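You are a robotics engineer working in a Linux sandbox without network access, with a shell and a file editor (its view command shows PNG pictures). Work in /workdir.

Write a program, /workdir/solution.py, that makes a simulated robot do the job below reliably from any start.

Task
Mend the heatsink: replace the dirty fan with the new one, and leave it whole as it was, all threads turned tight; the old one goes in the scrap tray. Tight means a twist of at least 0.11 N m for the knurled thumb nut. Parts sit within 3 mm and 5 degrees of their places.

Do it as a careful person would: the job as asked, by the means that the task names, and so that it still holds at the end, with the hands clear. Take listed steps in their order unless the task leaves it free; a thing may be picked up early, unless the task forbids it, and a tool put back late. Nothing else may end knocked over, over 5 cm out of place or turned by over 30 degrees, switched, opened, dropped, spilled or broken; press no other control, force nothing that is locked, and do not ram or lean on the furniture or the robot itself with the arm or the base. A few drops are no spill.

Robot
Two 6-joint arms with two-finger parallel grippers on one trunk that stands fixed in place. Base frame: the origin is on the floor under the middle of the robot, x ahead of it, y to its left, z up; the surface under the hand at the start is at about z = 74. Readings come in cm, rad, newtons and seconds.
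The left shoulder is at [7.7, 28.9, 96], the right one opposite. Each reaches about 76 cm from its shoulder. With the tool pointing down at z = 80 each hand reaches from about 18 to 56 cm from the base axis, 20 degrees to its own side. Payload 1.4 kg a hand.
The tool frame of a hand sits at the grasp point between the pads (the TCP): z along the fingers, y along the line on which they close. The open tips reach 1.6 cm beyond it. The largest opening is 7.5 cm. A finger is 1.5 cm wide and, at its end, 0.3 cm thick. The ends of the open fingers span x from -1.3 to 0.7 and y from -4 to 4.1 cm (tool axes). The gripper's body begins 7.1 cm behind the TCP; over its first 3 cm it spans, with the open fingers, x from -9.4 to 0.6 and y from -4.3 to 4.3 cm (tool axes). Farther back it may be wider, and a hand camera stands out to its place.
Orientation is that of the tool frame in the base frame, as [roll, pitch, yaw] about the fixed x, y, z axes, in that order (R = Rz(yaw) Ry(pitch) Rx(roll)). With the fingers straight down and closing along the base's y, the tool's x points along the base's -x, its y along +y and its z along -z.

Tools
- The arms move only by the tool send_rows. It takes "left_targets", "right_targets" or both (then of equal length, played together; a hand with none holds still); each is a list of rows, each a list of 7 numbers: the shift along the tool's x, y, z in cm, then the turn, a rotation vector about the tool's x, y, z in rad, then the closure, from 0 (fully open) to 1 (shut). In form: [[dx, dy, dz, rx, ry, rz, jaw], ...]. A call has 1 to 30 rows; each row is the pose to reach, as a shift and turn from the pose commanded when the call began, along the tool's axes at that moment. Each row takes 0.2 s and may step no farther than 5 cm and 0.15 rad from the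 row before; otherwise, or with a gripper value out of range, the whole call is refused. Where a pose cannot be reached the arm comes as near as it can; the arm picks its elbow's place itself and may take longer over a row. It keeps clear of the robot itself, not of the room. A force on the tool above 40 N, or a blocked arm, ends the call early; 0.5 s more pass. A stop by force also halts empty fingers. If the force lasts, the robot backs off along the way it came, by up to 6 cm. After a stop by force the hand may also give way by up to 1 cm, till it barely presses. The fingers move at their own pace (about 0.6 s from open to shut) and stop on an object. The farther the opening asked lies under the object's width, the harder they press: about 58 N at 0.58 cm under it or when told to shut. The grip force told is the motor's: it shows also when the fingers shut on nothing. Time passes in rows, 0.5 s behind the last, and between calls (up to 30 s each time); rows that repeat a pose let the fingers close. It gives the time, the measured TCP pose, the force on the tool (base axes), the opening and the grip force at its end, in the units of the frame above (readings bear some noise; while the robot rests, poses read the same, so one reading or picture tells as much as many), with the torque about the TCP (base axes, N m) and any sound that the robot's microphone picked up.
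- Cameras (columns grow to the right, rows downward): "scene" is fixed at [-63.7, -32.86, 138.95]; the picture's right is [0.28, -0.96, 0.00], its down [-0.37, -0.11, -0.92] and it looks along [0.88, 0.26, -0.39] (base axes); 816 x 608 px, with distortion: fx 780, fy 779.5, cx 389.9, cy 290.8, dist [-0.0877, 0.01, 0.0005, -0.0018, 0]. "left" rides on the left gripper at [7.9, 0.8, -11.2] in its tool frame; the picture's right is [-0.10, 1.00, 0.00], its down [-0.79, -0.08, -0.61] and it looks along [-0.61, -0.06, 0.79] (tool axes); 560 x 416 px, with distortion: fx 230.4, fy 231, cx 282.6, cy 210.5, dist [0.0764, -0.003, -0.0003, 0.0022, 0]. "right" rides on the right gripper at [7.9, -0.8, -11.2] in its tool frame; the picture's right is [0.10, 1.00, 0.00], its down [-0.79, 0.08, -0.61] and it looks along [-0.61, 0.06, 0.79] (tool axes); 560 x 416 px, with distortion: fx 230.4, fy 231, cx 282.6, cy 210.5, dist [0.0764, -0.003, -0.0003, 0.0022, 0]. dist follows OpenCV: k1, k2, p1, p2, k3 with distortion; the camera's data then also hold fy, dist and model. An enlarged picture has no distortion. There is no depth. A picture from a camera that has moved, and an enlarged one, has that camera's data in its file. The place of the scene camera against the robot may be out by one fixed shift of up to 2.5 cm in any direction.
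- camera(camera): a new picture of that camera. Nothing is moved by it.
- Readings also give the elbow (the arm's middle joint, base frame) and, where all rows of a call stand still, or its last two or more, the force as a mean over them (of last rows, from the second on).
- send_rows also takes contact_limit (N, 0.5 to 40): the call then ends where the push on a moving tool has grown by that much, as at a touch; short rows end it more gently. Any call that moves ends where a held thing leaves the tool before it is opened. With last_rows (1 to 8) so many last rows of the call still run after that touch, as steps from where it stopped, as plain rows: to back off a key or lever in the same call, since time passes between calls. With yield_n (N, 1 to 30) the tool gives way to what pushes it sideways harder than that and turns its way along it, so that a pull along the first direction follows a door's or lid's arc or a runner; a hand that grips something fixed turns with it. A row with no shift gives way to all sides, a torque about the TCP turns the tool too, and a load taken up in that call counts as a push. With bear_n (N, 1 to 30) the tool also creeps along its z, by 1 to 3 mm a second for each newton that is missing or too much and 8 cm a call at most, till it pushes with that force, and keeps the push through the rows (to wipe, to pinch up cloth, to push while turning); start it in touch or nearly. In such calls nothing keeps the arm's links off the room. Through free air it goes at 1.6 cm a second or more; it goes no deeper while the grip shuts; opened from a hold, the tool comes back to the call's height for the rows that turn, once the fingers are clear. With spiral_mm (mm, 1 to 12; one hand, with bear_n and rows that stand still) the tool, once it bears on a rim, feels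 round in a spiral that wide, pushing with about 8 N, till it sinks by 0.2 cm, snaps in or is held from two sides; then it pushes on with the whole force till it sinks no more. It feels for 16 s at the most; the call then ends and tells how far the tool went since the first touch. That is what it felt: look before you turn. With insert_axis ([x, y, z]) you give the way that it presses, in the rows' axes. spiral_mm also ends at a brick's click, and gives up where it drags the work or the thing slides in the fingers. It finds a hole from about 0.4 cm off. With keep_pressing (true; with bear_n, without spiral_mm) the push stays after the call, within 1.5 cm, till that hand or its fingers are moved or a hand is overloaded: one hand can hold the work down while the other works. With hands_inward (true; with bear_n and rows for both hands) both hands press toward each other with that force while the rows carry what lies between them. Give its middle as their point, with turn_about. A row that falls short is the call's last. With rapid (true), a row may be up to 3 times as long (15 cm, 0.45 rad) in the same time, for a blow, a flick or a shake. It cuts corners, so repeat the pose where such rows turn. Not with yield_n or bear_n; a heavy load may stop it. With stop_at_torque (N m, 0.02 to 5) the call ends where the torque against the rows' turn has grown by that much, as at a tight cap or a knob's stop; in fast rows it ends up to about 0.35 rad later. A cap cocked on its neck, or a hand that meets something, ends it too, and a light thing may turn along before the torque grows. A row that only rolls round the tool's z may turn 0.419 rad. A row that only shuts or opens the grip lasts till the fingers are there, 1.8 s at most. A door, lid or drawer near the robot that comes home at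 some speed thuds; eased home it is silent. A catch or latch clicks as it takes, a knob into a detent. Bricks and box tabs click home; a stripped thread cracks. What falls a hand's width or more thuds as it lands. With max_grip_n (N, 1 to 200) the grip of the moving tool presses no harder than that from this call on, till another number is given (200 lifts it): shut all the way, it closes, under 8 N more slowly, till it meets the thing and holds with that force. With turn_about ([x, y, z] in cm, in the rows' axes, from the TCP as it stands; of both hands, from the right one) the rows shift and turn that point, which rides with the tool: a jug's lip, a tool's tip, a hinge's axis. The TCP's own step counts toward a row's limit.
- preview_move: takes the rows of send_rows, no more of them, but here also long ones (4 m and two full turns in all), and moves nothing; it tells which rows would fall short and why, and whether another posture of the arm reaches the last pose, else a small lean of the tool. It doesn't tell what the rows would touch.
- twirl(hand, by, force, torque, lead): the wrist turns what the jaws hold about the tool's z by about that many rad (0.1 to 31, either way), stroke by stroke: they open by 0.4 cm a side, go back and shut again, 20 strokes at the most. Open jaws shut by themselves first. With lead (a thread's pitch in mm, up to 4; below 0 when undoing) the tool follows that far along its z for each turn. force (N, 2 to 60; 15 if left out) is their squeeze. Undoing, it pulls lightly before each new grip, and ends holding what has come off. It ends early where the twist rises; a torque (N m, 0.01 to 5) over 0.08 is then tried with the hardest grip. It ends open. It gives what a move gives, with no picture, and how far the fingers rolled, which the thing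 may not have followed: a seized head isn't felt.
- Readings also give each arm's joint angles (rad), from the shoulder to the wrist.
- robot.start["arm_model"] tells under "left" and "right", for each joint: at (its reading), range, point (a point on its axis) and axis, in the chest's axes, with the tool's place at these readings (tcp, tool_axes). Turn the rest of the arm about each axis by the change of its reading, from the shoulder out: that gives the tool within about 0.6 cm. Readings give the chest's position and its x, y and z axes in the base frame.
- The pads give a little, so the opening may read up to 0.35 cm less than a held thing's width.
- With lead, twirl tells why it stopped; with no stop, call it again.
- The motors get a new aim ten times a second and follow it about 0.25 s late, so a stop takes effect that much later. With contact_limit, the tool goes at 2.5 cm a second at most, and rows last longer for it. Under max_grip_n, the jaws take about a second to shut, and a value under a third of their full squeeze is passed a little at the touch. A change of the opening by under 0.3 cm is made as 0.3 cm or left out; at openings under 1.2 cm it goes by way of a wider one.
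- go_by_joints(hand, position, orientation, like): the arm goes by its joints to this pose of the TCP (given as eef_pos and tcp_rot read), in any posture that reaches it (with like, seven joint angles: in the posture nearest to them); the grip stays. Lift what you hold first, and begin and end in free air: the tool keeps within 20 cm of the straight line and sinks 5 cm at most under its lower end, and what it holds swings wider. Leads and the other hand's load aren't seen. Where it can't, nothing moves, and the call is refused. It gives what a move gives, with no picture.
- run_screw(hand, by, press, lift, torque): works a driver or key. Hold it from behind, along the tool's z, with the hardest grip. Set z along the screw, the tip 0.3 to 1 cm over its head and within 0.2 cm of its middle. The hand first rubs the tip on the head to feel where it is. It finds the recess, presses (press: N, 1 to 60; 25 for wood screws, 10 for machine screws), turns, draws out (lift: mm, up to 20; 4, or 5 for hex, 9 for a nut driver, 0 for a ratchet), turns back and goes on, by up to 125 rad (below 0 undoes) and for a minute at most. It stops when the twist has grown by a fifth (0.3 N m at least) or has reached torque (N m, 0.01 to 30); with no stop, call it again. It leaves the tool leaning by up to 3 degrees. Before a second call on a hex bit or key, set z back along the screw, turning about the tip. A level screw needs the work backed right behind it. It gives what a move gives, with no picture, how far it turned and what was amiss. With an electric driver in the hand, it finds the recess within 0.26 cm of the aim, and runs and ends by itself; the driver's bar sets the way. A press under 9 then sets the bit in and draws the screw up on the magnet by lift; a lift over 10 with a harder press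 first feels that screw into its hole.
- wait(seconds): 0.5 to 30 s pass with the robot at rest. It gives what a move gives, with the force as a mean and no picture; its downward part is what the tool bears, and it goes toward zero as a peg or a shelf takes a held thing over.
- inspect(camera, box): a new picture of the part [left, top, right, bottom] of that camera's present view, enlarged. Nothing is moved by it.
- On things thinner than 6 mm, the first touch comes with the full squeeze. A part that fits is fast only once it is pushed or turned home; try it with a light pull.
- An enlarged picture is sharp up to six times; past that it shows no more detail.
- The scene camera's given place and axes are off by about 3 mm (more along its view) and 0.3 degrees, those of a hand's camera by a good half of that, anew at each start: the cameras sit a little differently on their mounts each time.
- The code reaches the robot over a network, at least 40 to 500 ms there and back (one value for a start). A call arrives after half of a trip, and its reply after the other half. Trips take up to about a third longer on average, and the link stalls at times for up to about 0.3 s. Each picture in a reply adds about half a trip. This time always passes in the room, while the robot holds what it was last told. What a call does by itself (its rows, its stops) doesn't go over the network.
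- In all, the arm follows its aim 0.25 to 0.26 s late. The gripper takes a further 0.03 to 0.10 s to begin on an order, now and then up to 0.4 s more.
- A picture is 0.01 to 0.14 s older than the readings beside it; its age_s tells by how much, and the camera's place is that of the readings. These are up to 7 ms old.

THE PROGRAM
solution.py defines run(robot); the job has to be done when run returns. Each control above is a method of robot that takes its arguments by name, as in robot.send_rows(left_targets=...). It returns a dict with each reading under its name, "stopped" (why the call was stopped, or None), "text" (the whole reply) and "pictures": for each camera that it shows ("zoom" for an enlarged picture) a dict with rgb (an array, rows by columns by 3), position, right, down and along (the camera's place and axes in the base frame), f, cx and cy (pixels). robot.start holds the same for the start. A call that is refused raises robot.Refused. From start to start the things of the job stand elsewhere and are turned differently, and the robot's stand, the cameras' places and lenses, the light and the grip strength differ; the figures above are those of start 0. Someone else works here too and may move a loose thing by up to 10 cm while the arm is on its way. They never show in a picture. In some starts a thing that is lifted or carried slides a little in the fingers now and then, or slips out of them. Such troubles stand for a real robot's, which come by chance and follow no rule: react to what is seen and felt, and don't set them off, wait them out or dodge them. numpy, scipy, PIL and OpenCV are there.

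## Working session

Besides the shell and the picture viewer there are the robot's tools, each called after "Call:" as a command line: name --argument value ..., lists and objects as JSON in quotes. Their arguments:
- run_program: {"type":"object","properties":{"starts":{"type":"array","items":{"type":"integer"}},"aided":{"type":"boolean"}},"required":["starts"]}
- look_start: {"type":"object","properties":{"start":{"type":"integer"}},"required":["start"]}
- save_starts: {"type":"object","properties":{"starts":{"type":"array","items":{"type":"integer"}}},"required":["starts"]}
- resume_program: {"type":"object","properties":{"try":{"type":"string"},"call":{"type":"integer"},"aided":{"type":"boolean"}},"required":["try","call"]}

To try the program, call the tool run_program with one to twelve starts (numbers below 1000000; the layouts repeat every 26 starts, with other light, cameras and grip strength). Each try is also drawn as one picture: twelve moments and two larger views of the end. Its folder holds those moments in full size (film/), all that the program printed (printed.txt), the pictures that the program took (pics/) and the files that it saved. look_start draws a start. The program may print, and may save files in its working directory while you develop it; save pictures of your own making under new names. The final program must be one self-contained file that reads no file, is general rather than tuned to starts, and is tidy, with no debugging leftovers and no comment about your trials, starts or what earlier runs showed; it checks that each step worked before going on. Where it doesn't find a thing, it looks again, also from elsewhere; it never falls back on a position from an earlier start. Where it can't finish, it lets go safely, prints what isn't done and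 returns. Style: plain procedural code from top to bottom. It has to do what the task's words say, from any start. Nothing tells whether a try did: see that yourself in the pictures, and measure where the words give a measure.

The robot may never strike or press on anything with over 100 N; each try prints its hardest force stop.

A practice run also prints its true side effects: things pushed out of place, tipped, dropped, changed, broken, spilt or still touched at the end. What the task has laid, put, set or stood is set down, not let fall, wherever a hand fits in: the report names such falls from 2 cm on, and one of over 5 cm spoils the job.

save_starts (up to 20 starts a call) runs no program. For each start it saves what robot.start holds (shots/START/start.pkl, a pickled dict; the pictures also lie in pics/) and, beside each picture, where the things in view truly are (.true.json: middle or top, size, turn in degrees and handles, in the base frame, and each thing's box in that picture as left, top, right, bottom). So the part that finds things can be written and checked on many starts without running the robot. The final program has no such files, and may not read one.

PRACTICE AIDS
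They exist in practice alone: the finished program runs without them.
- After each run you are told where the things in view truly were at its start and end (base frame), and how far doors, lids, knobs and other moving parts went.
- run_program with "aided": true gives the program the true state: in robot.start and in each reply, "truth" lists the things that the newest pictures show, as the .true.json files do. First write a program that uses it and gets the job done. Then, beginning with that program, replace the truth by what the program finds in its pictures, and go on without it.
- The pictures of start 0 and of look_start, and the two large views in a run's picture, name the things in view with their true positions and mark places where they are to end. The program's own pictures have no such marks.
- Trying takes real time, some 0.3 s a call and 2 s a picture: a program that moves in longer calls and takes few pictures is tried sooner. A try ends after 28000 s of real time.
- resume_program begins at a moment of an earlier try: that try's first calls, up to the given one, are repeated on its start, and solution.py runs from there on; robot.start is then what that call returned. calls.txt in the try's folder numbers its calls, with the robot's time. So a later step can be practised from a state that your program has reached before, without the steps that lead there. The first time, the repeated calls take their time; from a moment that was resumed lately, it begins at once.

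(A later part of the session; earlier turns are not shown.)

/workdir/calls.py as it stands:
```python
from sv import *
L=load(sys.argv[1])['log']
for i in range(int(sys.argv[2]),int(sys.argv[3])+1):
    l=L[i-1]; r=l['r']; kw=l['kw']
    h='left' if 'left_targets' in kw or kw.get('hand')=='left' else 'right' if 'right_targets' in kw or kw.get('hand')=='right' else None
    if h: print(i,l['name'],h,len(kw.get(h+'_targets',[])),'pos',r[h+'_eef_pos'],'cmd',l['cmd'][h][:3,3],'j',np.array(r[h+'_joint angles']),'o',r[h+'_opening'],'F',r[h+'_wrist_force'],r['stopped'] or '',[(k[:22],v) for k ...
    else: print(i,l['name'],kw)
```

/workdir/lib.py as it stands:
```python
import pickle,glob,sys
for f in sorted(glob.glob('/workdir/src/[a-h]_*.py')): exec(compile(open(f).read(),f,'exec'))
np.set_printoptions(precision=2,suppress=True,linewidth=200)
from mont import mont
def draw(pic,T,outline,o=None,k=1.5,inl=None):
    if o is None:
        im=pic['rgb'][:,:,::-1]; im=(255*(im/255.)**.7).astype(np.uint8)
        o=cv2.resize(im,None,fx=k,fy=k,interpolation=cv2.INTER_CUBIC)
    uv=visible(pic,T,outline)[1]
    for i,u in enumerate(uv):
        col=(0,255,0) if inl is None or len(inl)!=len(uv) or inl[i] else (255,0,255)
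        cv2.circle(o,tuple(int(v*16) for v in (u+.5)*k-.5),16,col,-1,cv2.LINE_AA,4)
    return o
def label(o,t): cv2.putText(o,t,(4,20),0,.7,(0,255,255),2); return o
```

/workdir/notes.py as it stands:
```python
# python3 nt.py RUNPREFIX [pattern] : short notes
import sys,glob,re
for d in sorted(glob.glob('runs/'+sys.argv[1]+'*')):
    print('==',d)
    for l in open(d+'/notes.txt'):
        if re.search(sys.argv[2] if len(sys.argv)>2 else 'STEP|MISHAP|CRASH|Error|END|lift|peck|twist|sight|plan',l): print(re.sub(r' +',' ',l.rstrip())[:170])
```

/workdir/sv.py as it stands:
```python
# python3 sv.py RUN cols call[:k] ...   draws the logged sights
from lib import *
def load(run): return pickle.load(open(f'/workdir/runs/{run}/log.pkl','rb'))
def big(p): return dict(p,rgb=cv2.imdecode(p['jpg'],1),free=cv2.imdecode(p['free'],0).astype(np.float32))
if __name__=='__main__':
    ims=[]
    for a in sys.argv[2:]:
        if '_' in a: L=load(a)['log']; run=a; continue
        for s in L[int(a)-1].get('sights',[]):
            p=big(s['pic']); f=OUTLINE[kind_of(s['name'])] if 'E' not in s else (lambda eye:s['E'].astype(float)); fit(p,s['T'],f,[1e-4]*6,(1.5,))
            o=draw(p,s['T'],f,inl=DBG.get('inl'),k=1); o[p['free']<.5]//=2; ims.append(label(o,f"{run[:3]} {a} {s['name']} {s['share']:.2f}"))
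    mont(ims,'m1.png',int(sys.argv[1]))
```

Call:
run_program --starts '[106,108,115,119,120,126,104,201,202,205]'

```text
start 106: the program ran to its end; ended at 652 s after 354 calls; force stops 0; side effects: cool nut is still touched; picture: runs/031_start106/film.png
truly, at the start (base frame, cm): new fan middle [32.8, 0.5, 75.2], turned 69.0 degrees; dust filter middle [48.8, 9.2, 82.6], turned -135.0 degrees; wire guard middle [48.8, 9.2, 83.4], turned -135.0 degrees; knurled thumb nut middle [48.8, 12.7, 84.1], turned -135.0 degrees; knurled thumb nut middle [48.8, 5.7, 84.1], turned -135.0 degrees; dirty fan middle [48.8, 9.2, 81.0], turned -135.0 degrees; cool scrap top [60.5, 23.7, 74.4], turned -135.0 degrees; brown parts box lid flap middle [31.1, -13.4, 74.1], turned to 0.0 degrees (shut 90.0, open 0.0); brown parts box left lid wing middle [17.3, -12.2, 74.1], turned to 0.0 degrees (shut 90.0, open 0.0); brown parts box lid middle [24.6, -20.0, 74.1], turned to 0.0 degrees (shut 90.0, open 0.0); ribbed parts rest middle [44.2, -8.8, 74.6], turned -135.0 degrees; copper heatsink middle [48.8, 9.2, 78.9], turned -135.0 degrees; brown parts box right lid wing middle [32.3, -27.3, 74.1], turned to 0.0 degrees (shut 90.0, open 0.0); brown parts box back wall middle [17.7, -26.8, 74.1], turned to -0.0 degrees (shut 90.0, open 0.0); scrap tray middle [60.5, 23.7, 75.7], turned -135.0 degrees; brown parts box right back ear middle [26.0, -35.1, 74.1], turned to 0.0 degrees (shut 90.0, open 0.0)
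truly, at the end (base frame, cm): new fan middle [32.8, 0.5, 75.2], turned 69.0 degrees; dust filter middle [48.8, 9.2, 82.6], turned -135.0 degrees; wire guard middle [48.8, 9.2, 83.4], turned -135.0 degrees; knurled thumb nut middle [34.3, 9.8, 75.0], turned -169.0 degrees; knurled thumb nut middle [48.7, 5.6, 89.4], turned -107.0 degrees; dirty fan middle [48.8, 9.2, 81.0], turned -135.0 degrees; cool scrap top [60.5, 23.7, 74.4], turned -135.0 degrees; copper heatsink middle [48.8, 9.2, 78.9], turned -135.0 degrees; ribbed parts rest middle [44.2, -8.8, 74.6], turned -135.0 degrees; scrap tray middle [60.5, 23.7, 75.7], turned -135.0 degrees; brown parts box right back ear middle [26.0, -35.1, 74.1], turned to 0.0 degrees (shut 90.0, open 0.0); leaflet middle [34.2, -57.5, 87.3], turned -135.0 degrees; brown parts box right side middle [18.8, -42.3, 74.1], turned to 0.0 degrees (shut 90.0, open 0.0); brown parts box right lid wing middle [32.3, -27.3, 74.1], turned to 0.0 degrees (shut 90.0, open 0.0); brown parts box lid flap middle [31.1, -13.4, 74.1], turned to 0.0 degrees (shut 90.0, open 0.0); brown parts box back wall middle [17.7, -26.8, 74.1], turned to -0.0 degrees (shut 90.0, open 0.0)
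truly, parts that move: brown parts box lid flap turns from 90 (shut) to 0 (open) degrees: 0 at the start, 0 to 0 on the way, 0 at the end; brown parts box left lid wing turns from 90 (shut) to 0 (open) degrees: 0 at the start, 0 to 0 on the way, 0 at the end; brown parts box lid turns from 90 (shut) to 0 (open) degrees: 0 at the start, 0 to 0 on the way, 0 at the end; brown parts box right lid wing turns from 90 (shut) to 0 (open) degrees: 0 at the start, 0 to 0 on the way, 0 at the end; brown parts box back wall turns from 90 (shut) to 0 (open) degrees: -0 at the start, -0 to -0 on the way, -0 at the end; brown parts box right back ear turns from 90 (shut) to 0 (open) degrees: 0 at the start, 0 to 0 on the way, 0 at the end; brown parts box right side turns from 90 (shut) to 0 (open) degrees: 0 at the start, 0 to 0 on the way, 0 at the end
Trying again: no arm can take the second nut there
Trying again: no arm can take the second nut there
Trying again: no arm can take the second nut there
Trying again: no arm can take the second nut there
Trying again: no arm can take the second nut there
Trying again: no arm can take the second nut there
Trying again: no arm can take the second nut there
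Trying again: no arm can take the second nut there
Trying again: no arm can take the second nut there
Giving up: no arm can take the second nut there. Not done: take off the second nut, lay the guard aside, lay the filter aside, scrap the dirty fan, mount the new fan, mount the filter, mount the guard, tighten the first nut, tighten the second nut.
Trying again: no arm can take the second nut there
Trying again: no arm can take the second nut there
Trying again: no arm can take the second nut there
Trying again: no arm can take the second nut there
Trying again: no arm can take the second nut there
Trying again: no arm can take the second nut there
Trying again: no arm can take the second nut there
Trying again: no arm can take the second nut there
Trying again: no arm can take the second nut there
The left hand could not withdraw: no arm can take the second nut there.

start 108: the program ran to its end; ended at 1633 s after 736 calls; force stops 0; side effects: none; picture: runs/031_start108/film.png
truly, at the start (base frame, cm): new fan middle [29.0, -19.4, 75.2], turned -148.0 degrees; dust filter middle [48.8, -12.0, 82.6], turned -135.0 degrees; wire guard middle [48.8, -12.0, 83.4], turned -135.0 degrees; knurled thumb nut middle [48.8, -8.5, 84.1], turned -135.0 degrees; knurled thumb nut middle [48.8, -15.5, 84.1], turned -135.0 degrees; dirty fan middle [48.8, -12.0, 81.0], turned -135.0 degrees; cool scrap top [60.5, 2.5, 74.4], turned -135.0 degrees; brown parts box lid flap middle [31.1, -34.6, 74.1], turned to 0.0 degrees (shut 90.0, open 0.0); ribbed parts rest middle [44.2, -30.0, 74.6], turned -135.0 degrees; brown parts box left lid wing middle [17.3, -33.4, 74.1], turned to 0.0 degrees (shut 90.0, open 0.0); brown parts box lid middle [24.6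, -41.2, 74.1], turned to 0.0 degrees (shut 90.0, open 0.0); copper heatsink middle [48.8, -12.0, 78.9], turned -135.0 degrees; brown parts box right lid wing middle [32.3, -48.5, 74.1], turned to 0.0 degrees (shut 90.0, open 0.0); brown parts box back wall middle [17.7, -48.0, 74.1], turned to -0.0 degrees (shut 90.0, open 0.0); brown parts box right back ear middle [26.0, -56.3, 74.1], turned to 0.0 degrees (shut 90.0, open 0.0); scrap tray middle [60.5, 2.5, 75.7], turned -135.0 degrees
truly, at the end (base frame, cm): new fan middle [48.7, -12.0, 81.0], turned -135.0 degrees; dust filter middle [48.8, -12.0, 82.6], turned -135.0 degrees; wire guard middle [48.7, -11.9, 83.4], turned -135.0 degrees; knurled thumb nut middle [48.7, -8.5, 84.1], turned -164.0 degrees; knurled thumb nut middle [48.8, -15.5, 84.1], turned -171.0 degrees; dirty fan middle [60.6, 2.4, 75.6], turned -135.0 degrees; cool scrap top [60.5, 2.5, 74.4], turned -135.0 degrees; brown parts box lid flap middle [31.1, -34.6, 74.1], turned to 0.0 degrees (shut 90.0, open 0.0); brown parts box lid middle [24.6, -41.2, 74.1], turned to 0.0 degrees (shut 90.0, open 0.0); brown parts box left lid wing middle [17.3, -33.4, 74.1], turned to 0.0 degrees (shut 90.0, open 0.0); brown parts box right lid wing middle [32.3, -48.5, 74.1], turned to 0.0 degrees (shut 90.0, open 0.0); brown parts box back wall middle [17.7, -48.0, 74.1], turned to -0.0 degrees (shut 90.0, open 0.0); ribbed parts rest middle [44.2, -30.0, 74.6], turned -135.0 degrees; brown parts box right back ear middle [26.0, -56.3, 74.1], turned to 0.0 degrees (shut 90.0, open 0.0); brown parts box middle [10.5, -55.3, 74.1], turned -45.0 degrees; door middle [47.5, 68.7, 99.9], turned to 0.0 degrees (shut 0.0, open 100.0)
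truly, parts that move: brown parts box lid flap turns from 90 (shut) to 0 (open) degrees: 0 at the start, 0 to 0 on the way, 0 at the end; brown parts box left lid wing turns from 90 (shut) to 0 (open) degrees: 0 at the start, 0 to 0 on the way, 0 at the end; brown parts box lid turns from 90 (shut) to 0 (open) degrees: 0 at the start, 0 to 0 on the way, 0 at the end; brown parts box right lid wing turns from 90 (shut) to 0 (open) degrees: 0 at the start, 0 to 0 on the way, 0 at the end; brown parts box back wall turns from 90 (shut) to 0 (open) degrees: -0 at the start, -0 to -0 on the way, -0 at the end; brown parts box right back ear turns from 90 (shut) to 0 (open) degrees: 0 at the start, 0 to 0 on the way, 0 at the end; brown parts box left side turns from 90 (shut) to 0 (open) degrees: 0 at the start, 0 to 0 on the way, 0 at the end; door turns from 0 (shut) to 100 (open) degrees: 0 at the start, 0 to 0 on the way, 0 at the end
Trying again: the fingers did not close well on the filter
Trying again: the fingers did not close well on the filter

start 115: the program ran to its end; ended at 1584 s after 843 calls; force stops 0; side effects: none; picture: runs/031_start115/film.png
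truly, at the start (base frame, cm): new fan middle [33.5, -15.9, 75.2], turned 44.0 degrees; dust filter middle [48.8, -12.0, 82.6], turned -135.0 degrees; wire guard middle [48.8, -12.0, 83.4], turned -135.0 degrees; knurled thumb nut middle [48.8, -8.5, 84.1], turned -135.0 degrees; knurled thumb nut middle [48.8, -15.6, 84.1], turned -135.0 degrees; dirty fan middle [48.8, -12.0, 81.0], turned -135.0 degrees; cool scrap top [60.5, 2.5, 74.4], turned -135.0 degrees; ribbed parts rest middle [44.2, -30.1, 74.6], turned -135.0 degrees; brown parts box lid flap middle [31.1, -34.6, 74.1], turned to 0.0 degrees (shut 90.0, open 0.0); copper heatsink middle [48.8, -12.0, 78.9], turned -135.0 degrees; brown parts box left lid wing middle [17.3, -33.4, 74.1], turned to 0.0 degrees (shut 90.0, open 0.0); brown parts box lid middle [24.6, -41.2, 74.1], turned to 0.0 degrees (shut 90.0, open 0.0); brown parts box right lid wing middle [32.3, -48.5, 74.1], turned to 0.0 degrees (shut 90.0, open 0.0); brown parts box back wall middle [17.7, -48.0, 74.1], turned to -0.0 degrees (shut 90.0, open 0.0); scrap tray middle [60.5, 2.5, 75.7], turned -135.0 degrees; leaflet middle [69.4, -41.2, 87.3], turned -142.0 degrees
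truly, at the end (base frame, cm): new fan middle [48.9, -12.0, 81.0], turned -135.0 degrees; dust filter middle [48.8, -12.0, 82.6], turned -135.0 degrees; wire guard middle [48.8, -12.0, 83.4], turned -135.0 degrees; knurled thumb nut middle [48.8, -8.5, 84.1], turned 115.0 degrees; knurled thumb nut middle [48.8, -15.5, 84.1], turned -152.0 degrees; dirty fan middle [60.7, 2.4, 75.6], turned -135.0 degrees; cool scrap top [60.5, 2.5, 74.4], turned -135.0 degrees; brown parts box lid flap middle [31.1, -34.6, 74.1], turned to 0.0 degrees (shut 90.0, open 0.0); brown parts box lid middle [24.6, -41.2, 74.1], turned to 0.0 degrees (shut 90.0, open 0.0); brown parts box left lid wing middle [17.3, -33.4, 74.1], turned to 0.0 degrees (shut 90.0, open 0.0); brown parts box right lid wing middle [32.3, -48.5, 74.1], turned to 0.0 degrees (shut 90.0, open 0.0); brown parts box back wall middle [17.7, -48.0, 74.1], turned to -0.0 degrees (shut 90.0, open 0.0); ribbed parts rest middle [44.2, -30.1, 74.6], turned -135.0 degrees; brown parts box right back ear middle [26.0, -56.4, 74.1], turned to 0.0 degrees (shut 90.0, open 0.0); brown parts box middle [10.5, -55.3, 74.1], turned -45.0 degrees; brown parts box left side middle [2.2, -47.0, 74.1], turned to 0.0 degrees (shut 90.0, open 0.0)
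truly, parts that move: brown parts box lid flap turns from 90 (shut) to 0 (open) degrees: 0 at the start, 0 to 0 on the way, 0 at the end; brown parts box left lid wing turns from 90 (shut) to 0 (open) degrees: 0 at the start, 0 to 0 on the way, 0 at the end; brown parts box lid turns from 90 (shut) to 0 (open) degrees: 0 at the start, 0 to 0 on the way, 0 at the end; brown parts box right lid wing turns from 90 (shut) to 0 (open) degrees: 0 at the start, 0 to 0 on the way, 0 at the end; brown parts box back wall turns from 90 (shut) to 0 (open) degrees: -0 at the start, -0 to -0 on the way, -0 at the end; brown parts box right side turns from 90 (shut) to 0 (open) degrees: 0 at the start, 0 to 0 on the way, 0 at the end; brown parts box right back ear turns from 90 (shut) to 0 (open) degrees: 0 at the start, 0 to 0 on the way, 0 at the end; door turns from 0 (shut) to 100 (open) degrees: 0 at the start, 0 to 0 on the way, 0 at the end
Trying again: the heatsink is not where it was
Trying again: the heatsink is not where it was
Trying again: the heatsink is not where it was
Trying again: the heatsink is not where it was

start 119: the program ran to its end; ended at 1367 s after 778 calls; force stops 0; side effects: none; picture: runs/031_start119/film.png
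truly, at the start (base frame, cm): new fan middle [27.5, -21.1, 75.2], turned -49.0 degrees; dust filter middle [45.3, -15.6, 82.6], turned -135.0 degrees; wire guard middle [45.3, -15.6, 83.4], turned -135.0 degrees; knurled thumb nut middle [45.3, -12.0, 84.1], turned -135.0 degrees; knurled thumb nut middle [45.3, -19.1, 84.1], turned -135.0 degrees; dirty fan middle [45.3, -15.6, 81.0], turned -135.0 degrees; cool scrap top [56.9, -1.1, 74.4], turned -135.0 degrees; ribbed parts rest middle [40.7, -33.6, 74.6], turned -135.0 degrees; brown parts box lid flap middle [27.6, -38.2, 74.1], turned to 0.0 degrees (shut 90.0, open 0.0); copper heatsink middle [45.3, -15.6, 78.9], turned -135.0 degrees; brown parts box lid middle [21.0, -44.7, 74.1], turned to 0.0 degrees (shut 90.0, open 0.0); brown parts box left lid wing middle [13.7, -37.0, 74.1], turned to 0.0 degrees (shut 90.0, open 0.0); brown parts box right lid wing middle [28.8, -52.0, 74.1], turned to 0.0 degrees (shut 90.0, open 0.0); brown parts box back wall middle [14.2, -51.6, 74.1], turned to -0.0 degrees (shut 90.0, open 0.0); brown parts box right back ear middle [22.4, -59.9, 74.1], turned to 0.0 degrees (shut 90.0, open 0.0); leaflet middle [68.5, -41.4, 87.3], turned -131.0 degrees
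truly, at the end (base frame, cm): new fan middle [45.2, -15.5, 81.0], turned -135.0 degrees; dust filter middle [45.2, -15.6, 82.6], turned -135.0 degrees; wire guard middle [45.2, -15.5, 83.4], turned -135.0 degrees; knurled thumb nut middle [45.3, -12.0, 84.1], turned 161.0 degrees; knurled thumb nut middle [45.2, -19.1, 84.1], turned -149.0 degrees; dirty fan middle [57.1, -1.2, 75.6], turned -135.0 degrees; cool scrap top [56.9, -1.1, 74.4], turned -135.0 degrees; brown parts box lid flap middle [27.6, -38.2, 74.1], turned to 0.0 degrees (shut 90.0, open 0.0); brown parts box lid middle [21.0, -44.7, 74.1], turned to 0.0 degrees (shut 90.0, open 0.0); brown parts box left lid wing middle [13.7, -37.0, 74.1], turned to 0.0 degrees (shut 90.0, open 0.0); ribbed parts rest middle [40.7, -33.6, 74.6], turned -135.0 degrees; brown parts box right lid wing middle [28.8, -52.0, 74.1], turned to 0.0 degrees (shut 90.0, open 0.0); brown parts box back wall middle [14.2, -51.6, 74.1], turned to -0.0 degrees (shut 90.0, open 0.0); door middle [44.0, 65.2, 99.9], turned to 0.0 degrees (shut 0.0, open 100.0); brown parts box right back ear middle [22.4, -59.9, 74.1], turned to 0.0 degrees (shut 90.0, open 0.0); copper heatsink middle [45.2, -15.5, 78.9], turned -135.0 degrees
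truly, parts that move: brown parts box lid flap turns from 90 (shut) to 0 (open) degrees: 0 at the start, 0 to 0 on the way, 0 at the end; brown parts box lid turns from 90 (shut) to 0 (open) degrees: 0 at the start, 0 to 0 on the way, 0 at the end; brown parts box left lid wing turns from 90 (shut) to 0 (open) degrees: 0 at the start, 0 to 0 on the way, 0 at the end; brown parts box right lid wing turns from 90 (shut) to 0 (open) degrees: 0 at the start, 0 to 0 on the way, 0 at the end; brown parts box back wall turns from 90 (shut) to 0 (open) degrees: -0 at the start, -0 to -0 on the way, -0 at the end; brown parts box right back ear turns from 90 (shut) to 0 (open) degrees: 0 at the start, 0 to 0 on the way, 0 at the end; door turns from 0 (shut) to 100 (open) degrees: 0 at the start, 0 to 0 on the way, 0 at the end; door lever turns from 0 (shut) to 40 (open) degrees: -0 at the start, -0 to -0 on the way, -0 at the end
Trying again: the fingers did not close well on the dirty fan

start 120: the program ran to its end; ended at 1322 s after 679 calls; force stops 0; side effects: none; picture: runs/031_start120/film.png
truly, at the start (base frame, cm): new fan middle [20.7, -7.3, 75.2], turned -130.0 degrees; dust filter middle [38.2, -1.4, 82.6], turned -135.0 degrees; wire guard middle [38.2, -1.4, 83.4], turned -135.0 degrees; knurled thumb nut middle [38.2, 2.1, 84.1], turned -135.0 degrees; knurled thumb nut middle [38.2, -4.9, 84.1], turned -135.0 degrees; dirty fan middle [38.2, -1.4, 81.0], turned -135.0 degrees; cool scrap top [49.8, 13.1, 74.4], turned -135.0 degrees; ribbed parts rest middle [33.6, -19.4, 74.6], turned -135.0 degrees; brown parts box lid flap middle [20.5, -24.0, 74.1], turned to 0.0 degrees (shut 90.0, open 0.0); copper heatsink middle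 [38.2, -1.4, 78.9], turned -135.0 degrees; scrap tray middle [49.8, 13.1, 75.7], turned -135.0 degrees; brown parts box lid middle [14.0, -30.6, 74.1], turned to 0.0 degrees (shut 90.0, open 0.0); brown parts box right lid wing middle [21.7, -37.9, 74.1], turned to 0.0 degrees (shut 90.0, open 0.0); leaflet middle [69.8, -18.5, 87.3], turned -125.0 degrees
truly, at the end (base frame, cm): new fan middle [38.2, -1.4, 81.0], turned -135.0 degrees; dust filter middle [38.2, -1.4, 82.6], turned -135.0 degrees; wire guard middle [38.2, -1.3, 83.4], turned -135.0 degrees; knurled thumb nut middle [38.2, 2.1, 84.1], turned -120.0 degrees; knurled thumb nut middle [38.2, -4.9, 84.1], turned -127.0 degrees; dirty fan middle [49.4, 13.5, 75.6], turned -135.0 degrees; cool scrap top [49.8, 13.1, 74.4], turned -135.0 degrees; brown parts box right lid wing middle [21.7, -37.9, 74.1], turned to 0.0 degrees (shut 90.0, open 0.0); brown parts box lid flap middle [20.5, -24.0, 74.1], turned to 0.0 degrees (shut 90.0, open 0.0); brown parts box lid middle [14.0, -30.6, 74.1], turned to 0.0 degrees (shut 90.0, open 0.0); brown parts box right back ear middle [15.4, -45.7, 74.1], turned to 0.0 degrees (shut 90.0, open 0.0); ribbed parts rest middle [33.6, -19.4, 74.6], turned -135.0 degrees; door lever middle [57.3, 58.9, 102.1], turned to -0.0 degrees (shut 0.0, open 40.0); leaflet middle [23.6, -68.1, 87.3], turned -135.0 degrees; brown parts box right side middle [8.2, -53.0, 74.1], turned to 0.0 degrees (shut 90.0, open 0.0); scrap tray middle [49.8, 13.1, 75.7], turned -135.0 degrees
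truly, parts that move: brown parts box lid flap turns from 90 (shut) to 0 (open) degrees: 0 at the start, 0 to 0 on the way, 0 at the end; brown parts box lid turns from 90 (shut) to 0 (open) degrees: 0 at the start, 0 to 0 on the way, 0 at the end; brown parts box right lid wing turns from 90 (shut) to 0 (open) degrees: 0 at the start, 0 to 0 on the way, 0 at the end; brown parts box right side turns from 90 (shut) to 0 (open) degrees: 0 at the start, 0 to 0 on the way, 0 at the end; brown parts box right back ear turns from 90 (shut) to 0 (open) degrees: 0 at the start, 0 to 0 on the way, 0 at the end; door lever turns from 0 (shut) to 40 (open) degrees: -0 at the start, -0 to -0 on the way, -0 at the end; door turns from 0 (shut) to 100 (open) degrees: 0 at the start, 0 to 0 on the way, 0 at the end; brown parts box back wall turns from 90 (shut) to 0 (open) degrees: -0 at the start, -0 to -0 on the way, -0 at the end

start 126: the program ran to its end; ended at 1417 s after 830 calls; force stops 0; side effects: none; picture: runs/031_start126/film.png
truly, at the start (base frame, cm): new fan middle [25.2, -4.7, 75.2], turned 52.0 degrees; dust filter middle [45.3, 5.7, 82.6], turned -135.0 degrees; wire guard middle [45.3, 5.7, 83.4], turned -135.0 degrees; knurled thumb nut middle [45.3, 9.2, 84.1], turned -135.0 degrees; knurled thumb nut middle [45.3, 2.1, 84.1], turned -135.0 degrees; dirty fan middle [45.3, 5.7, 81.0], turned -135.0 degrees; cool scrap top [56.9, 20.2, 74.4], turned -135.0 degrees; brown parts box lid flap middle [27.6, -17.0, 74.1], turned to 0.0 degrees (shut 90.0, open 0.0); ribbed parts rest middle [40.7, -12.4, 74.6], turned -135.0 degrees; copper heatsink middle [45.3, 5.7, 78.9], turned -135.0 degrees; brown parts box left lid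 wing middle [13.7, -15.8, 74.1], turned to 0.0 degrees (shut 90.0, open 0.0); brown parts box lid middle [21.0, -23.5, 74.1], turned to 0.0 degrees (shut 90.0, open 0.0); brown parts box right lid wing middle [28.8, -30.8, 74.1], turned to 0.0 degrees (shut 90.0, open 0.0); scrap tray middle [56.9, 20.2, 75.7], turned -135.0 degrees; brown parts box back wall middle [14.2, -30.4, 74.1], turned to -0.0 degrees (shut 90.0, open 0.0); brown parts box right back ear middle [22.4, -38.7, 74.1], turned to 0.0 degrees (shut 90.0, open 0.0)
truly, at the end (base frame, cm): new fan middle [45.3, 5.6, 81.0], turned -135.0 degrees; dust filter middle [45.3, 5.7, 82.6], turned -135.0 degrees; wire guard middle [45.2, 5.7, 83.4], turned -134.0 degrees; knurled thumb nut middle [45.3, 9.2, 84.1], turned -157.0 degrees; knurled thumb nut middle [45.3, 2.1, 84.1], turned -167.0 degrees; dirty fan middle [56.9, 20.0, 75.6], turned -135.0 degrees; cool scrap top [56.9, 20.2, 74.4], turned -135.0 degrees; brown parts box right back ear middle [22.4, -38.7, 74.1], turned to 0.0 degrees (shut 90.0, open 0.0); brown parts box right lid wing middle [28.8, -30.8, 74.1], turned to 0.0 degrees (shut 90.0, open 0.0); leaflet middle [30.7, -61.1, 87.3], turned -135.0 degrees; brown parts box back wall middle [14.2, -30.4, 74.1], turned to -0.0 degrees (shut 90.0, open 0.0); brown parts box right side middle [15.2, -45.9, 74.1], turned to 0.0 degrees (shut 90.0, open 0.0); brown parts box lid middle [21.0, -23.5, 74.1], turned to 0.0 degrees (shut 90.0, open 0.0); brown parts box lid flap middle [27.6, -17.0, 74.1], turned to 0.0 degrees (shut 90.0, open 0.0); brown parts box middle [7.0, -37.6, 74.1], turned -45.0 degrees; brown parts box right front ear middle [8.0, -53.1, 74.1], turned to -0.0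 degrees (shut 90.0, open 0.0)
truly, parts that move: brown parts box lid flap turns from 90 (shut) to 0 (open) degrees: 0 at the start, 0 to 0 on the way, 0 at the end; brown parts box left lid wing turns from 90 (shut) to 0 (open) degrees: 0 at the start, 0 to 0 on the way, 0 at the end; brown parts box lid turns from 90 (shut) to 0 (open) degrees: 0 at the start, 0 to 0 on the way, 0 at the end; brown parts box right lid wing turns from 90 (shut) to 0 (open) degrees: 0 at the start, 0 to 0 on the way, 0 at the end; brown parts box back wall turns from 90 (shut) to 0 (open) degrees: -0 at the start, -0 to -0 on the way, -0 at the end; brown parts box right back ear turns from 90 (shut) to 0 (open) degrees: 0 at the start, 0 to 0 on the way, 0 at the end; brown parts box right side turns from 90 (shut) to 0 (open) degrees: 0 at the start, 0 to 0 on the way, 0 at the end; brown parts box left back ear turns from 90 (shut) to 0 (open) degrees: 0 at the start, 0 to 0 on the way, 0 at the end
Trying again: left hand out of reach, approached as far as the arm can

start 104: the program ran to its end; ended at 815 s after 393 calls; force stops 0; side effects: none; picture: runs/031_start104/film.png
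truly, at the start (base frame, cm): new fan middle [20.5, -9.7, 75.2], turned -87.0 degrees; dust filter middle [38.2, -1.4, 82.6], turned -135.0 degrees; wire guard middle [38.2, -1.4, 83.4], turned -135.0 degrees; knurled thumb nut middle [38.2, 2.1, 84.1], turned -135.0 degrees; knurled thumb nut middle [38.2, -4.9, 84.1], turned -135.0 degrees; dirty fan middle [38.2, -1.4, 81.0], turned -135.0 degrees; cool scrap top [49.9, 13.1, 74.4], turned -135.0 degrees; copper heatsink middle [38.2, -1.4, 78.9], turned -135.0 degrees; scrap tray middle [49.9, 13.1, 75.7], turned -135.0 degrees; ribbed parts rest middle [33.6, -19.4, 74.6], turned -135.0 degrees; brown parts box lid flap middle [20.5, -24.0, 74.1], turned to 0.0 degrees (shut 90.0, open 0.0); brown parts box lid middle [14.0, -30.6, 74.1], turned to 0.0 degrees (shut 90.0, open 0.0); brown parts box right lid wing middle [21.7, -37.9, 74.1], turned to 0.0 degrees (shut 90.0, open 0.0); brown parts box left back ear middle [-1.2, -29.2, 74.1], turned to 0.0 degrees (shut 90.0, open 0.0); brown parts box back wall middle [7.1, -37.4, 74.1], turned to -0.0 degrees (shut 90.0, open 0.0); leaflet middle [58.7, -33.9, 87.3], turned -141.0 degrees
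truly, at the end (base frame, cm): new fan middle [20.5, -9.7, 75.2], turned -87.0 degrees; dust filter middle [36.4, -22.3, 75.5], turned -135.0 degrees; wire guard middle [30.8, -16.6, 75.4], turned -135.0 degrees; knurled thumb nut middle [49.6, -12.7, 75.0], turned 150.0 degrees; knurled thumb nut middle [53.2, -5.6, 75.0], turned 148.0 degrees; dirty fan middle [49.8, 13.0, 75.6], turned -135.0 degrees; cool scrap top [49.9, 13.1, 74.4], turned -135.0 degrees; brown parts box right lid wing middle [21.7, -37.9, 74.1], turned to 0.0 degrees (shut 90.0, open 0.0); brown parts box lid flap middle [20.5, -24.0, 74.1], turned to 0.0 degrees (shut 90.0, open 0.0); brown parts box right back ear middle [15.3, -45.7, 74.1], turned to 0.0 degrees (shut 90.0, open 0.0); brown parts box lid middle [14.0, -30.6, 74.1], turned to 0.0 degrees (shut 90.0, open 0.0); ribbed parts rest middle [33.6, -19.4, 74.6], turned -135.0 degrees; brown parts box back wall middle [7.1, -37.4, 74.1], turned to -0.0 degrees (shut 90.0, open 0.0); leaflet middle [58.7, -33.9, 87.3], turned -141.0 degrees; door lever middle [57.3, 58.9, 102.1], turned to -0.0 degrees (shut 0.0, open 40.0); leaflet middle [23.6, -68.1, 87.3], turned -135.0 degrees
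truly, parts that move: brown parts box lid flap turns from 90 (shut) to 0 (open) degrees: 0 at the start, 0 to 0 on the way, 0 at the end; brown parts box lid turns from 90 (shut) to 0 (open) degrees: 0 at the start, 0 to 0 on the way, 0 at the end; brown parts box right lid wing turns from 90 (shut) to 0 (open) degrees: 0 at the start, 0 to 0 on the way, 0 at the end; brown parts box left back ear turns from 90 (shut) to 0 (open) degrees: 0 at the start, 0 to 0 on the way, 0 at the end; brown parts box back wall turns from 90 (shut) to 0 (open) degrees: -0 at the start, -0 to -0 on the way, -0 at the end; brown parts box right back ear turns from 90 (shut) to 0 (open) degrees: 0 at the start, 0 to 0 on the way, 0 at the end; brown parts box right side turns from 90 (shut) to 0 (open) degrees: 0 at the start, 0 to 0 on the way, 0 at the end; door lever turns from 0 (shut) to 40 (open) degrees: -0 at the start, -0 to -0 on the way, -0 at the end
Trying again: the new fan is not where it was
Trying again: the new fan is not where it was
Trying again: the new fan is not where it was
Trying again: the new fan is not where it was
Trying again: the new fan is not where it was
Trying again: the new fan is not where it was
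Trying again: the new fan is not where it was
Trying again: the new fan is not where it was
Trying again: the new fan is not where it was
Giving up: the new fan is not where it was. Not done: mount the new fan, mount the filter, mount the guard, tighten the first nut, tighten the second nut.

start 201: the program ran to its end; ended at 1491 s after 823 calls; force stops 0; side effects: none; picture: runs/031_start201/film.png
truly, at the start (base frame, cm): new fan middle [27.3, -12.2, 75.2], turned 137.0 degrees; dust filter middle [45.3, -1.4, 82.6], turned -135.0 degrees; wire guard middle [45.3, -1.4, 83.4], turned -135.0 degrees; knurled thumb nut middle [45.3, 2.1, 84.1], turned -135.0 degrees; knurled thumb nut middle [45.3, -4.9, 84.1], turned -135.0 degrees; dirty fan middle [45.3, -1.4, 81.0], turned -135.0 degrees; cool scrap top [56.9, 13.1, 74.4], turned -135.0 degrees; brown parts box lid flap middle [27.6, -24.0, 74.1], turned to 0.0 degrees (shut 90.0, open 0.0); ribbed parts rest middle [40.7, -19.4, 74.6], turned -135.0 degrees; copper heatsink middle [45.3, -1.4, 78.9], turned -135.0 degrees; brown parts box left lid wing middle [13.7, -22.8, 74.1], turned to 0.0 degrees (shut 90.0, open 0.0); brown parts box lid middle [21.0, -30.6, 74.1], turned to 0.0 degrees (shut 90.0, open 0.0); scrap tray middle [56.9, 13.1, 75.7], turned -135.0 degrees; brown parts box right lid wing middle [28.8, -37.9, 74.1], turned to 0.0 degrees (shut 90.0, open 0.0); brown parts box back wall middle [14.2, -37.4, 74.1], turned to -0.0 degrees (shut 90.0, open 0.0); leaflet middle [62.4, -32.9, 87.3], turned -140.0 degrees
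truly, at the end (base frame, cm): new fan middle [45.2, -1.4, 81.0], turned -135.0 degrees; dust filter middle [45.2, -1.5, 82.6], turned -135.0 degrees; wire guard middle [45.2, -1.4, 83.4], turned -135.0 degrees; knurled thumb nut middle [45.2, 2.1, 84.1], turned 130.0 degrees; knurled thumb nut middle [45.3, -4.9, 84.1], turned -103.0 degrees; dirty fan middle [56.9, 13.3, 75.6], turned -135.0 degrees; cool scrap top [56.9, 13.1, 74.4], turned -135.0 degrees; brown parts box right lid wing middle [28.8, -37.9, 74.1], turned to 0.0 degrees (shut 90.0, open 0.0); brown parts box right back ear middle [22.4, -45.7, 74.1], turned to 0.0 degrees (shut 90.0, open 0.0); brown parts box lid middle [21.0, -30.6, 74.1], turned to 0.0 degrees (shut 90.0, open 0.0); brown parts box back wall middle [14.2, -37.4, 74.1], turned to -0.0 degrees (shut 90.0, open 0.0); brown parts box lid flap middle [27.6, -24.0, 74.1], turned to 0.0 degrees (shut 90.0, open 0.0); brown parts box right side middle [15.2, -53.0, 74.1], turned to 0.0 degrees (shut 90.0, open 0.0); brown parts box left lid wing middle [13.7, -22.8, 74.1], turned to 0.0 degrees (shut 90.0, open 0.0); brown parts box middle [7.0, -44.7, 74.1], turned -45.0 degrees; leaflet middle [30.7, -68.1, 87.3], turned -135.0 degrees
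truly, parts that move: brown parts box lid flap turns from 90 (shut) to 0 (open) degrees: 0 at the start, 0 to 0 on the way, 0 at the end; brown parts box left lid wing turns from 90 (shut) to 0 (open) degrees: 0 at the start, 0 to 0 on the way, 0 at the end; brown parts box lid turns from 90 (shut) to 0 (open) degrees: 0 at the start, 0 to 0 on the way, 0 at the end; brown parts box right lid wing turns from 90 (shut) to 0 (open) degrees: 0 at the start, 0 to 0 on the way, 0 at the end; brown parts box back wall turns from 90 (shut) to 0 (open) degrees: -0 at the start, -0 to -0 on the way, -0 at the end; brown parts box right back ear turns from 90 (shut) to 0 (open) degrees: 0 at the start, 0 to 0 on the way, 0 at the end; brown parts box right side turns from 90 (shut) to 0 (open) degrees: 0 at the start, 0 to 0 on the way, 0 at the end; door lever turns from 0 (shut) to 40 (open) degrees: -0 at the start, -0 to -0 on the way, -0 at the end

start 202: the program ran to its end; ended at 1451 s after 753 calls; force stops 0; side effects: none; picture: runs/031_start202/film.png
truly, at the start (base frame, cm): new fan middle [27.8, -17.3, 75.2], turned -138.0 degrees; dust filter middle [45.3, -8.5, 82.6], turned -135.0 degrees; wire guard middle [45.3, -8.5, 83.4], turned -135.0 degrees; knurled thumb nut middle [45.3, -4.9, 84.1], turned -135.0 degrees; knurled thumb nut middle [45.3, -12.0, 84.1], turned -135.0 degrees; dirty fan middle [45.3, -8.5, 81.0], turned -135.0 degrees; cool scrap top [56.9, 6.0, 74.4], turned -135.0 degrees; brown parts box lid flap middle [27.6, -31.1, 74.1], turned to 0.0 degrees (shut 90.0, open 0.0); ribbed parts rest middle [40.7, -26.5, 74.6], turned -135.0 degrees; copper heatsink middle [45.3, -8.5, 78.9], turned -135.0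 degrees; brown parts box left lid wing middle [13.7, -29.9, 74.1], turned to 0.0 degrees (shut 90.0, open 0.0); brown parts box lid middle [21.0, -37.6, 74.1], turned to 0.0 degrees (shut 90.0, open 0.0); brown parts box right lid wing middle [28.8, -44.9, 74.1], turned to 0.0 degrees (shut 90.0, open 0.0); scrap tray middle [56.9, 6.0, 75.7], turned -135.0 degrees; brown parts box back wall middle [14.2, -44.5, 74.1], turned to -0.0 degrees (shut 90.0, open 0.0); leaflet middle [66.3, -35.6, 87.3], turned -138.0 degrees
truly, at the end (base frame, cm): new fan middle [45.3, -8.5, 81.0], turned -135.0 degrees; dust filter middle [45.2, -8.5, 82.6], turned -135.0 degrees; wire guard middle [45.2, -8.6, 83.4], turned -135.0 degrees; knurled thumb nut middle [45.3, -5.0, 84.1], turned 167.0 degrees; knurled thumb nut middle [45.3, -12.0, 84.1], turned -141.0 degrees; dirty fan middle [57.1, 5.8, 75.6], turned -135.0 degrees; cool scrap top [56.9, 6.0, 74.4], turned -135.0 degrees; brown parts box lid flap middle [27.6, -31.1, 74.1], turned to 0.0 degrees (shut 90.0, open 0.0); brown parts box lid middle [21.0, -37.6, 74.1], turned to 0.0 degrees (shut 90.0, open 0.0); brown parts box right lid wing middle [28.8, -44.9, 74.1], turned to 0.0 degrees (shut 90.0, open 0.0); brown parts box left lid wing middle [13.7, -29.9, 74.1], turned to 0.0 degrees (shut 90.0, open 0.0); brown parts box back wall middle [14.2, -44.5, 74.1], turned to -0.0 degrees (shut 90.0, open 0.0); ribbed parts rest middle [40.7, -26.5, 74.6], turned -135.0 degrees; brown parts box right back ear middle [22.4, -52.8, 74.1], turned to 0.0 degrees (shut 90.0, open 0.0); brown parts box middle [7.0, -51.7, 74.1], turned -45.0 degrees; brown parts box right side middle [15.2, -60.0, 74.1], turned to 0.0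 degrees (shut 90.0, open 0.0)
truly, parts that move: brown parts box lid flap turns from 90 (shut) to 0 (open) degrees: 0 at the start, 0 to 0 on the way, 0 at the end; brown parts box left lid wing turns from 90 (shut) to 0 (open) degrees: 0 at the start, 0 to 0 on the way, 0 at the end; brown parts box lid turns from 90 (shut) to 0 (open) degrees: 0 at the start, 0 to 0 on the way, 0 at the end; brown parts box right lid wing turns from 90 (shut) to 0 (open) degrees: 0 at the start, 0 to 0 on the way, 0 at the end; brown parts box back wall turns from 90 (shut) to 0 (open) degrees: -0 at the start, -0 to -0 on the way, -0 at the end; brown parts box right back ear turns from 90 (shut) to 0 (open) degrees: 0 at the start, 0 to 0 on the way, 0 at the end; door turns from 0 (shut) to 100 (open) degrees: 0 at the start, 0 to 0 on the way, 0 at the end; door lever turns from 0 (shut) to 40 (open) degrees: -0 at the start, -0 to -0 on the way, -0 at the end
Trying again: the heatsink is not where it was

start 205: the program ran to its end; ended at 1395 s after 699 calls; force stops 0; side effects: none; picture: runs/031_start205/film.png
truly, at the start (base frame, cm): new fan middle [29.1, -18.4, 75.2], turned -141.0 degrees; dust filter middle [45.3, -15.5, 82.6], turned -135.0 degrees; wire guard middle [45.3, -15.5, 83.4], turned -135.0 degrees; knurled thumb nut middle [45.3, -12.0, 84.1], turned -135.0 degrees; knurled thumb nut middle [45.3, -19.1, 84.1], turned -135.0 degrees; dirty fan middle [45.3, -15.5, 81.0], turned -135.0 degrees; cool scrap top [56.9, -1.0, 74.4], turned -135.0 degrees; copper heatsink middle [45.3, -15.5, 78.9], turned -135.0 degrees; ribbed parts rest middle [40.7, -33.6, 74.6], turned -135.0 degrees; brown parts box lid flap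 middle [27.6, -38.2, 74.1], turned to 0.0 degrees (shut 90.0, open 0.0); brown parts box left lid wing middle [13.7, -37.0, 74.1], turned to 0.0 degrees (shut 90.0, open 0.0); brown parts box lid middle [21.1, -44.7, 74.1], turned to 0.0 degrees (shut 90.0, open 0.0); brown parts box right lid wing middle [28.8, -52.0, 74.1], turned to 0.0 degrees (shut 90.0, open 0.0); scrap tray middle [56.9, -1.0, 75.7], turned -135.0 degrees; brown parts box back wall middle [14.2, -51.6, 74.1], turned to -0.0 degrees (shut 90.0, open 0.0); leaflet middle [61.9, -47.7, 87.3], turned -124.0 degrees
truly, at the end (base frame, cm): new fan middle [45.2, -15.6, 81.0], turned -135.0 degrees; dust filter middle [45.3, -15.5, 82.6], turned -135.0 degrees; wire guard middle [45.3, -15.6, 83.4], turned -135.0 degrees; knurled thumb nut middle [45.3, -12.0, 84.1], turned -162.0 degrees; knurled thumb nut middle [45.3, -19.1, 84.1], turned -144.0 degrees; dirty fan middle [57.1, -1.1, 75.6], turned -135.0 degrees; cool scrap top [56.9, -1.0, 74.4], turned -135.0 degrees; brown parts box lid flap middle [27.6, -38.2, 74.1], turned to 0.0 degrees (shut 90.0, open 0.0); brown parts box lid middle [21.1, -44.7, 74.1], turned to 0.0 degrees (shut 90.0, open 0.0); ribbed parts rest middle [40.7, -33.6, 74.6], turned -135.0 degrees; brown parts box left lid wing middle [13.7, -37.0, 74.1], turned to 0.0 degrees (shut 90.0, open 0.0); brown parts box right lid wing middle [28.8, -52.0, 74.1], turned to 0.0 degrees (shut 90.0, open 0.0); door middle [44.0, 65.2, 99.9], turned to 0.0 degrees (shut 0.0, open 100.0); brown parts box back wall middle [14.2, -51.6, 74.1], turned to -0.0 degrees (shut 90.0, open 0.0); brown parts box right back ear middle [22.4, -59.9, 74.1], turned to 0.0 degrees (shut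 90.0, open 0.0); copper heatsink middle [45.3, -15.5, 78.9], turned -135.0 degrees
truly, parts that move: brown parts box lid flap turns from 90 (shut) to 0 (open) degrees: 0 at the start, 0 to 0 on the way, 0 at the end; brown parts box left lid wing turns from 90 (shut) to 0 (open) degrees: 0 at the start, 0 to 0 on the way, 0 at the end; brown parts box lid turns from 90 (shut) to 0 (open) degrees: 0 at the start, 0 to 0 on the way, 0 at the end; brown parts box right lid wing turns from 90 (shut) to 0 (open) degrees: 0 at the start, 0 to 0 on the way, 0 at the end; brown parts box back wall turns from 90 (shut) to 0 (open) degrees: -0 at the start, -0 to -0 on the way, -0 at the end; brown parts box right back ear turns from 90 (shut) to 0 (open) degrees: 0 at the start, 0 to 0 on the way, 0 at the end; door turns from 0 (shut) to 100 (open) degrees: 0 at the start, 0 to 0 on the way, 0 at the end; door lever turns from 0 (shut) to 40 (open) degrees: -0 at the start, -0 to -0 on the way, -0 at the end
```

```bash
cd /workdir && python3 notes.py 031_start106 '.' | tail -32 | head -16 | cut -c1-150; python3 notes.py 031_start104 '.' | awk -F'[][]' '$2>=300' | head -24 | cut -c1-150; python3 notes.py 031 'MISHAP|grasp' | grep -v "no arm\|new fan is not" | awk '/grasp/{printf "%s ", $NF; next}{print ""; print}' | cut -c1-200
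```

```text
[260] lift 0.01
[268] stroke [ 0.35 -0.34 3.26] 0.89 0.01 0.04
[273] lift -0.02
[278] stroke [ 0.38 -0.36 3.47] 0.91 -0.01 0.00
[283] lift 0.03
[292] stroke [ 0.34 -0.33 3.72] 0.84 -0.02 -0.02
[297] lift 0.04
[303] stroke [ 0.35 -0.33 3.93] 0.88 -0.02 -0.01
[308] lift -0.00
[314] stroke [ 0.33 -0.31 4.13] 0.89 -0.01 0.00
[319] lift -0.03
[328] stroke [ 0.33 -0.32 4.35] 0.90 -0.01 -0.01
[333] lift 0.77
[335] MISHAP no arm can take the second nut there @ take_off_nut stand_nut lay fetch choose choose
[337] MISHAP no arm can take the second nut there @ take_off_nut stand_nut lay fetch choose choose
[338] MISHAP no arm can take the second nut there @ take_off_nut stand_nut lay fetch choose choose
[300] sight tray 0.88 [-6.07 1.11 -2.16 0.05 0.05 -0.05]
[301] sight dirty fan held 0.92 [-0.71 0.12 0.34 0.09 0.22 -0.27]
[305] sight dirty fan 1.00 [ 0.48 -0.94 2. -0.07 -0.07 -0.14]
[305] STEP mount the new fan 682 None
[305] plan new fan 2.44 left tilt 10 turn 90 goal [0. 0. 5.8] 0
[309] sight new fan 0.64 [ 1.09 2.27 0.56 -0.2 0.29 -0.08]
[309] plan new fan 2.28 right tilt 10 turn -88 goal [0. 0. 5.8] 0
[314] sight new fan 0.67 [-1.68 1.56 0.75 0.52 -0.12 0.04]
[316] sight new fan 0.50 [ 0.42 0.2 0.34 -0.12 0.28 -0.04]
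[316] MISHAP the new fan is not where it was @ mount fetch locate
[324] hunt new fan 0.78 [19.02 -9.6 74.08] 0
[324] plan new fan 2.44 left tilt 10 turn 90 goal [0. 0. 5.8] 0
[326] sight new fan 0.58 [ 1.09 0.13 -0. -0.14 0.08 0.15]
[326] MISHAP the new fan is not where it was @ mount fetch locate
[332] hunt new fan 0.78 [19.06 -9.61 74.1 ] 0
[332] plan new fan 2.44 left tilt 10 turn 90 goal [0. 0. 5.8] 0
[334] sight new fan 0.58 [ 0.14 0.24 -0.25 -0.1 0.12 -0.01]
[334] MISHAP the new fan is not where it was @ mount fetch locate
[340] hunt new fan 0.80 [18.99 -9.63 74.11] 0
[340] plan new fan 2.44 left tilt 10 turn 90 goal [0. 0. 5.8] 0
[342] sight new fan 0.57 [ 0.91 0.46 -0.55 -0.18 0.3 0.12]
[342] MISHAP the new fan is not where it was @ mount fetch locate
[348] hunt new fan 0.77 [19.07 -9.6 74.13] 0
[348] plan new fan 2.44 left tilt 10 turn 90 goal [0. 0. 5.8] 0

== runs/031_start104
-0.36] -0.05] 0.48] 
== runs/031_start106

== runs/031_start108
-0.33] -2.93] 
[277] MISHAP the fingers did not close well on the filter @ lay fetch
-0.85] 1.53] 1.04] 2.38] 
[379] MISHAP the fingers did not close well on the filter @ mount fetch
0.74] 2.02] 2.45] 0.57] 
== runs/031_start115
1.64] -1.26] 
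[306] MISHAP the heatsink is not where it was @ lay fetch use see_sink

[316] MISHAP the heatsink is not where it was @ lay fetch use see_sink

[320] MISHAP the heatsink is not where it was @ lay fetch use see_sink

[329] MISHAP the heatsink is not where it was @ lay fetch use see_sink
1.75] -1.39] -0.96] 0.32] -0.45] -0.49] 
== runs/031_start119
-0.09] -0.22] 3.72] 
[303] MISHAP the fingers did not close well on the dirty fan @ lay fetch
1.34] 1.36] -0.71] -0.27] 1.35] -1.52] 
== runs/031_start120
0.06] 1.06] -0.14] -1.07] -0.77] 0.34] 2.22] -1.49] 
== runs/031_start126
-0.32] -0.06] ] 
[316] MISHAP left hand out of reach, approached as far as the arm can @ mount fetch move send
1.24] -0.71] 1.31] 0.02] ] 
== runs/031_start201
] ] 1.84] 1.21] 0.18] -1.45] -0.17] ] 
== runs/031_start202
0.34] ] 
[288] MISHAP the heatsink is not where it was @ lay fetch use see_sink
-0.98] -0.52] 1.14] 1.34] ] -0.74] 
== runs/031_start205
-0.13] -0.77] -1.54] -0.35] 0.39] 0.85] 0.85] ] 
```

```bash
cd /workdir && python3 sv.py 4 031_start104 309 316 324 326 031_start115 306 316 031_start202 286 288 && python3 calls.py 031_start115 303 307 | cut -c1-200;  python3 calls.py 031_start106 333 337 | cut -c1-200; python3 notes.py 031_start115 '.' | awk -F'[][]' '$2>=295 && $2<=345' | cut -c1-150
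```

```text
303 send_rows left 10 pos [42.68, -9.58, 88.68] cmd [47.34 -4.76 88.53] j [0.88 0.9  0.   0.92 0.92 1.89 0.61] o 7.5 F [-3.0, 3.9, 0.3]  
304 inspect {'camera': 'left', 'box': [172, 0, 397, 208]}
305 send_rows left 6 pos [45.18, -7.42, 89.03] cmd [42.5  -9.72 88.47] j [0.76 1.13 0.   0.44 1.23 1.55 0.  ] o 7.5 F [5.2, -4.7, 1.7]  
306 inspect {'camera': 'left', 'box': [160, 6, 394, 217]}
307 wait {'seconds': 0.5}
333 inspect {'camera': 'left', 'box': [176, 0, 404, 234]}
334 send_rows left 3 pos [48.54, 5.99, 87.3] cmd [48.75  5.92 87.24] j [0.49 0.98 0.   0.78 1.29 1.72 0.97] o 1.67 F [-7.2, 4.5, -1.9]  
335 inspect {'camera': 'left', 'box': [181, 0, 403, 233]}
336 wait {'seconds': 0.5}
337 send_rows left 6 pos [48.76, 5.92, 91.0] cmd [48.76  5.93 87.88] j [0.49 1.02 0.   0.56 1.46 1.72 0.97] o 1.67 F [-9.6, 5.5, -2.7]  
[295] sight filter 0.86 [ 2.63 1.59 -0.29 -0.34 0.15 0.31]
[295] STEP scrap the dirty fan 672 None
[295] plan dirty fan 2.67 left tilt 37 turn -19 goal [0. 0. 0.4] 0
[300] learn left [ 3.31 -5.66 13.7 -1.08 -0.42 -0.33] 6.57
[302] sink share 0.84 0.86
[302] learn left [-0.1 -1.32 0.08 -0.38 -0.22 -0.1 ] 4.63
[304] learn left [ 1.49 0.42 -0.26 0.1 0.24 0.17] 4.05
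[306] sink share 0.75 0.32
[306] MISHAP the heatsink is not where it was @ lay fetch use see_sink
[307] plan dirty fan 3.24 left tilt 37 turn -19 goal [0. 0. 0.4] 0
[310] learn left [-1.44 1.65 -1.39 0.06 0.16 0.04] 4.57
[312] sink share 0.81 0.83
[312] learn left [ 0.21 -0.75 0.35 -0.26 -0.12 -0.06] 2.22
[314] learn left [ 0.79 -0.16 0.17 0.01 0.1 0.07] 1.30
[316] sink share 0.70 0.38
[316] MISHAP the heatsink is not where it was @ lay fetch use see_sink
[317] plan dirty fan 3.24 left tilt 37 turn -19 goal [0. 0. 0.4] 0
[320] sink share 0.69 0.30
[320] MISHAP the heatsink is not where it was @ lay fetch use see_sink
[321] plan dirty fan 3.22 left tilt 37 turn -19 goal [0. 0. 0.4] 0
[323] sink share 0.82 0.92
[323] learn left [-0.07 -1.04 0.47 -0.08 -0.08 -0.04] 1.26
[325] sink share 0.82 0.84
[325] learn left [-0.4 -0.29 -0.41 -0.1 -0.06 0.08] 1.42
[327] learn left [ 0.08 -0.33 -0.02 0.02 0.13 -0.03] 0.78
[329] sink share 0.70 0.37
[329] MISHAP the heatsink is not where it was @ lay fetch use see_sink
[330] plan dirty fan 3.20 left tilt 37 turn -19 goal [0. 0. 0.4] 0
[333] learn left [-2.33 2.02 -2.06 0.24 0.17 -0.02] 13.39
[335] sink share 0.81 0.84
[335] learn left [ 0.62 -0.74 0.87 -0.19 -0.09 -0.02] 2.79
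[337] learn left [ 1.14 0.06 0.45 -0.07 0.01 0.06] 1.90
[339] learn left [-2.56 1.57 -2.94 0.34 0.4 -0.04] 29.28
[342] sight dirty fan 0.88 [-0.18 0.12 0.31 -0.08 -0.02 -0.07]
[345] sight dirty fan 0.85 [ 0.03 -0.06 -0.21 0.06 -0.05 0.14]
```

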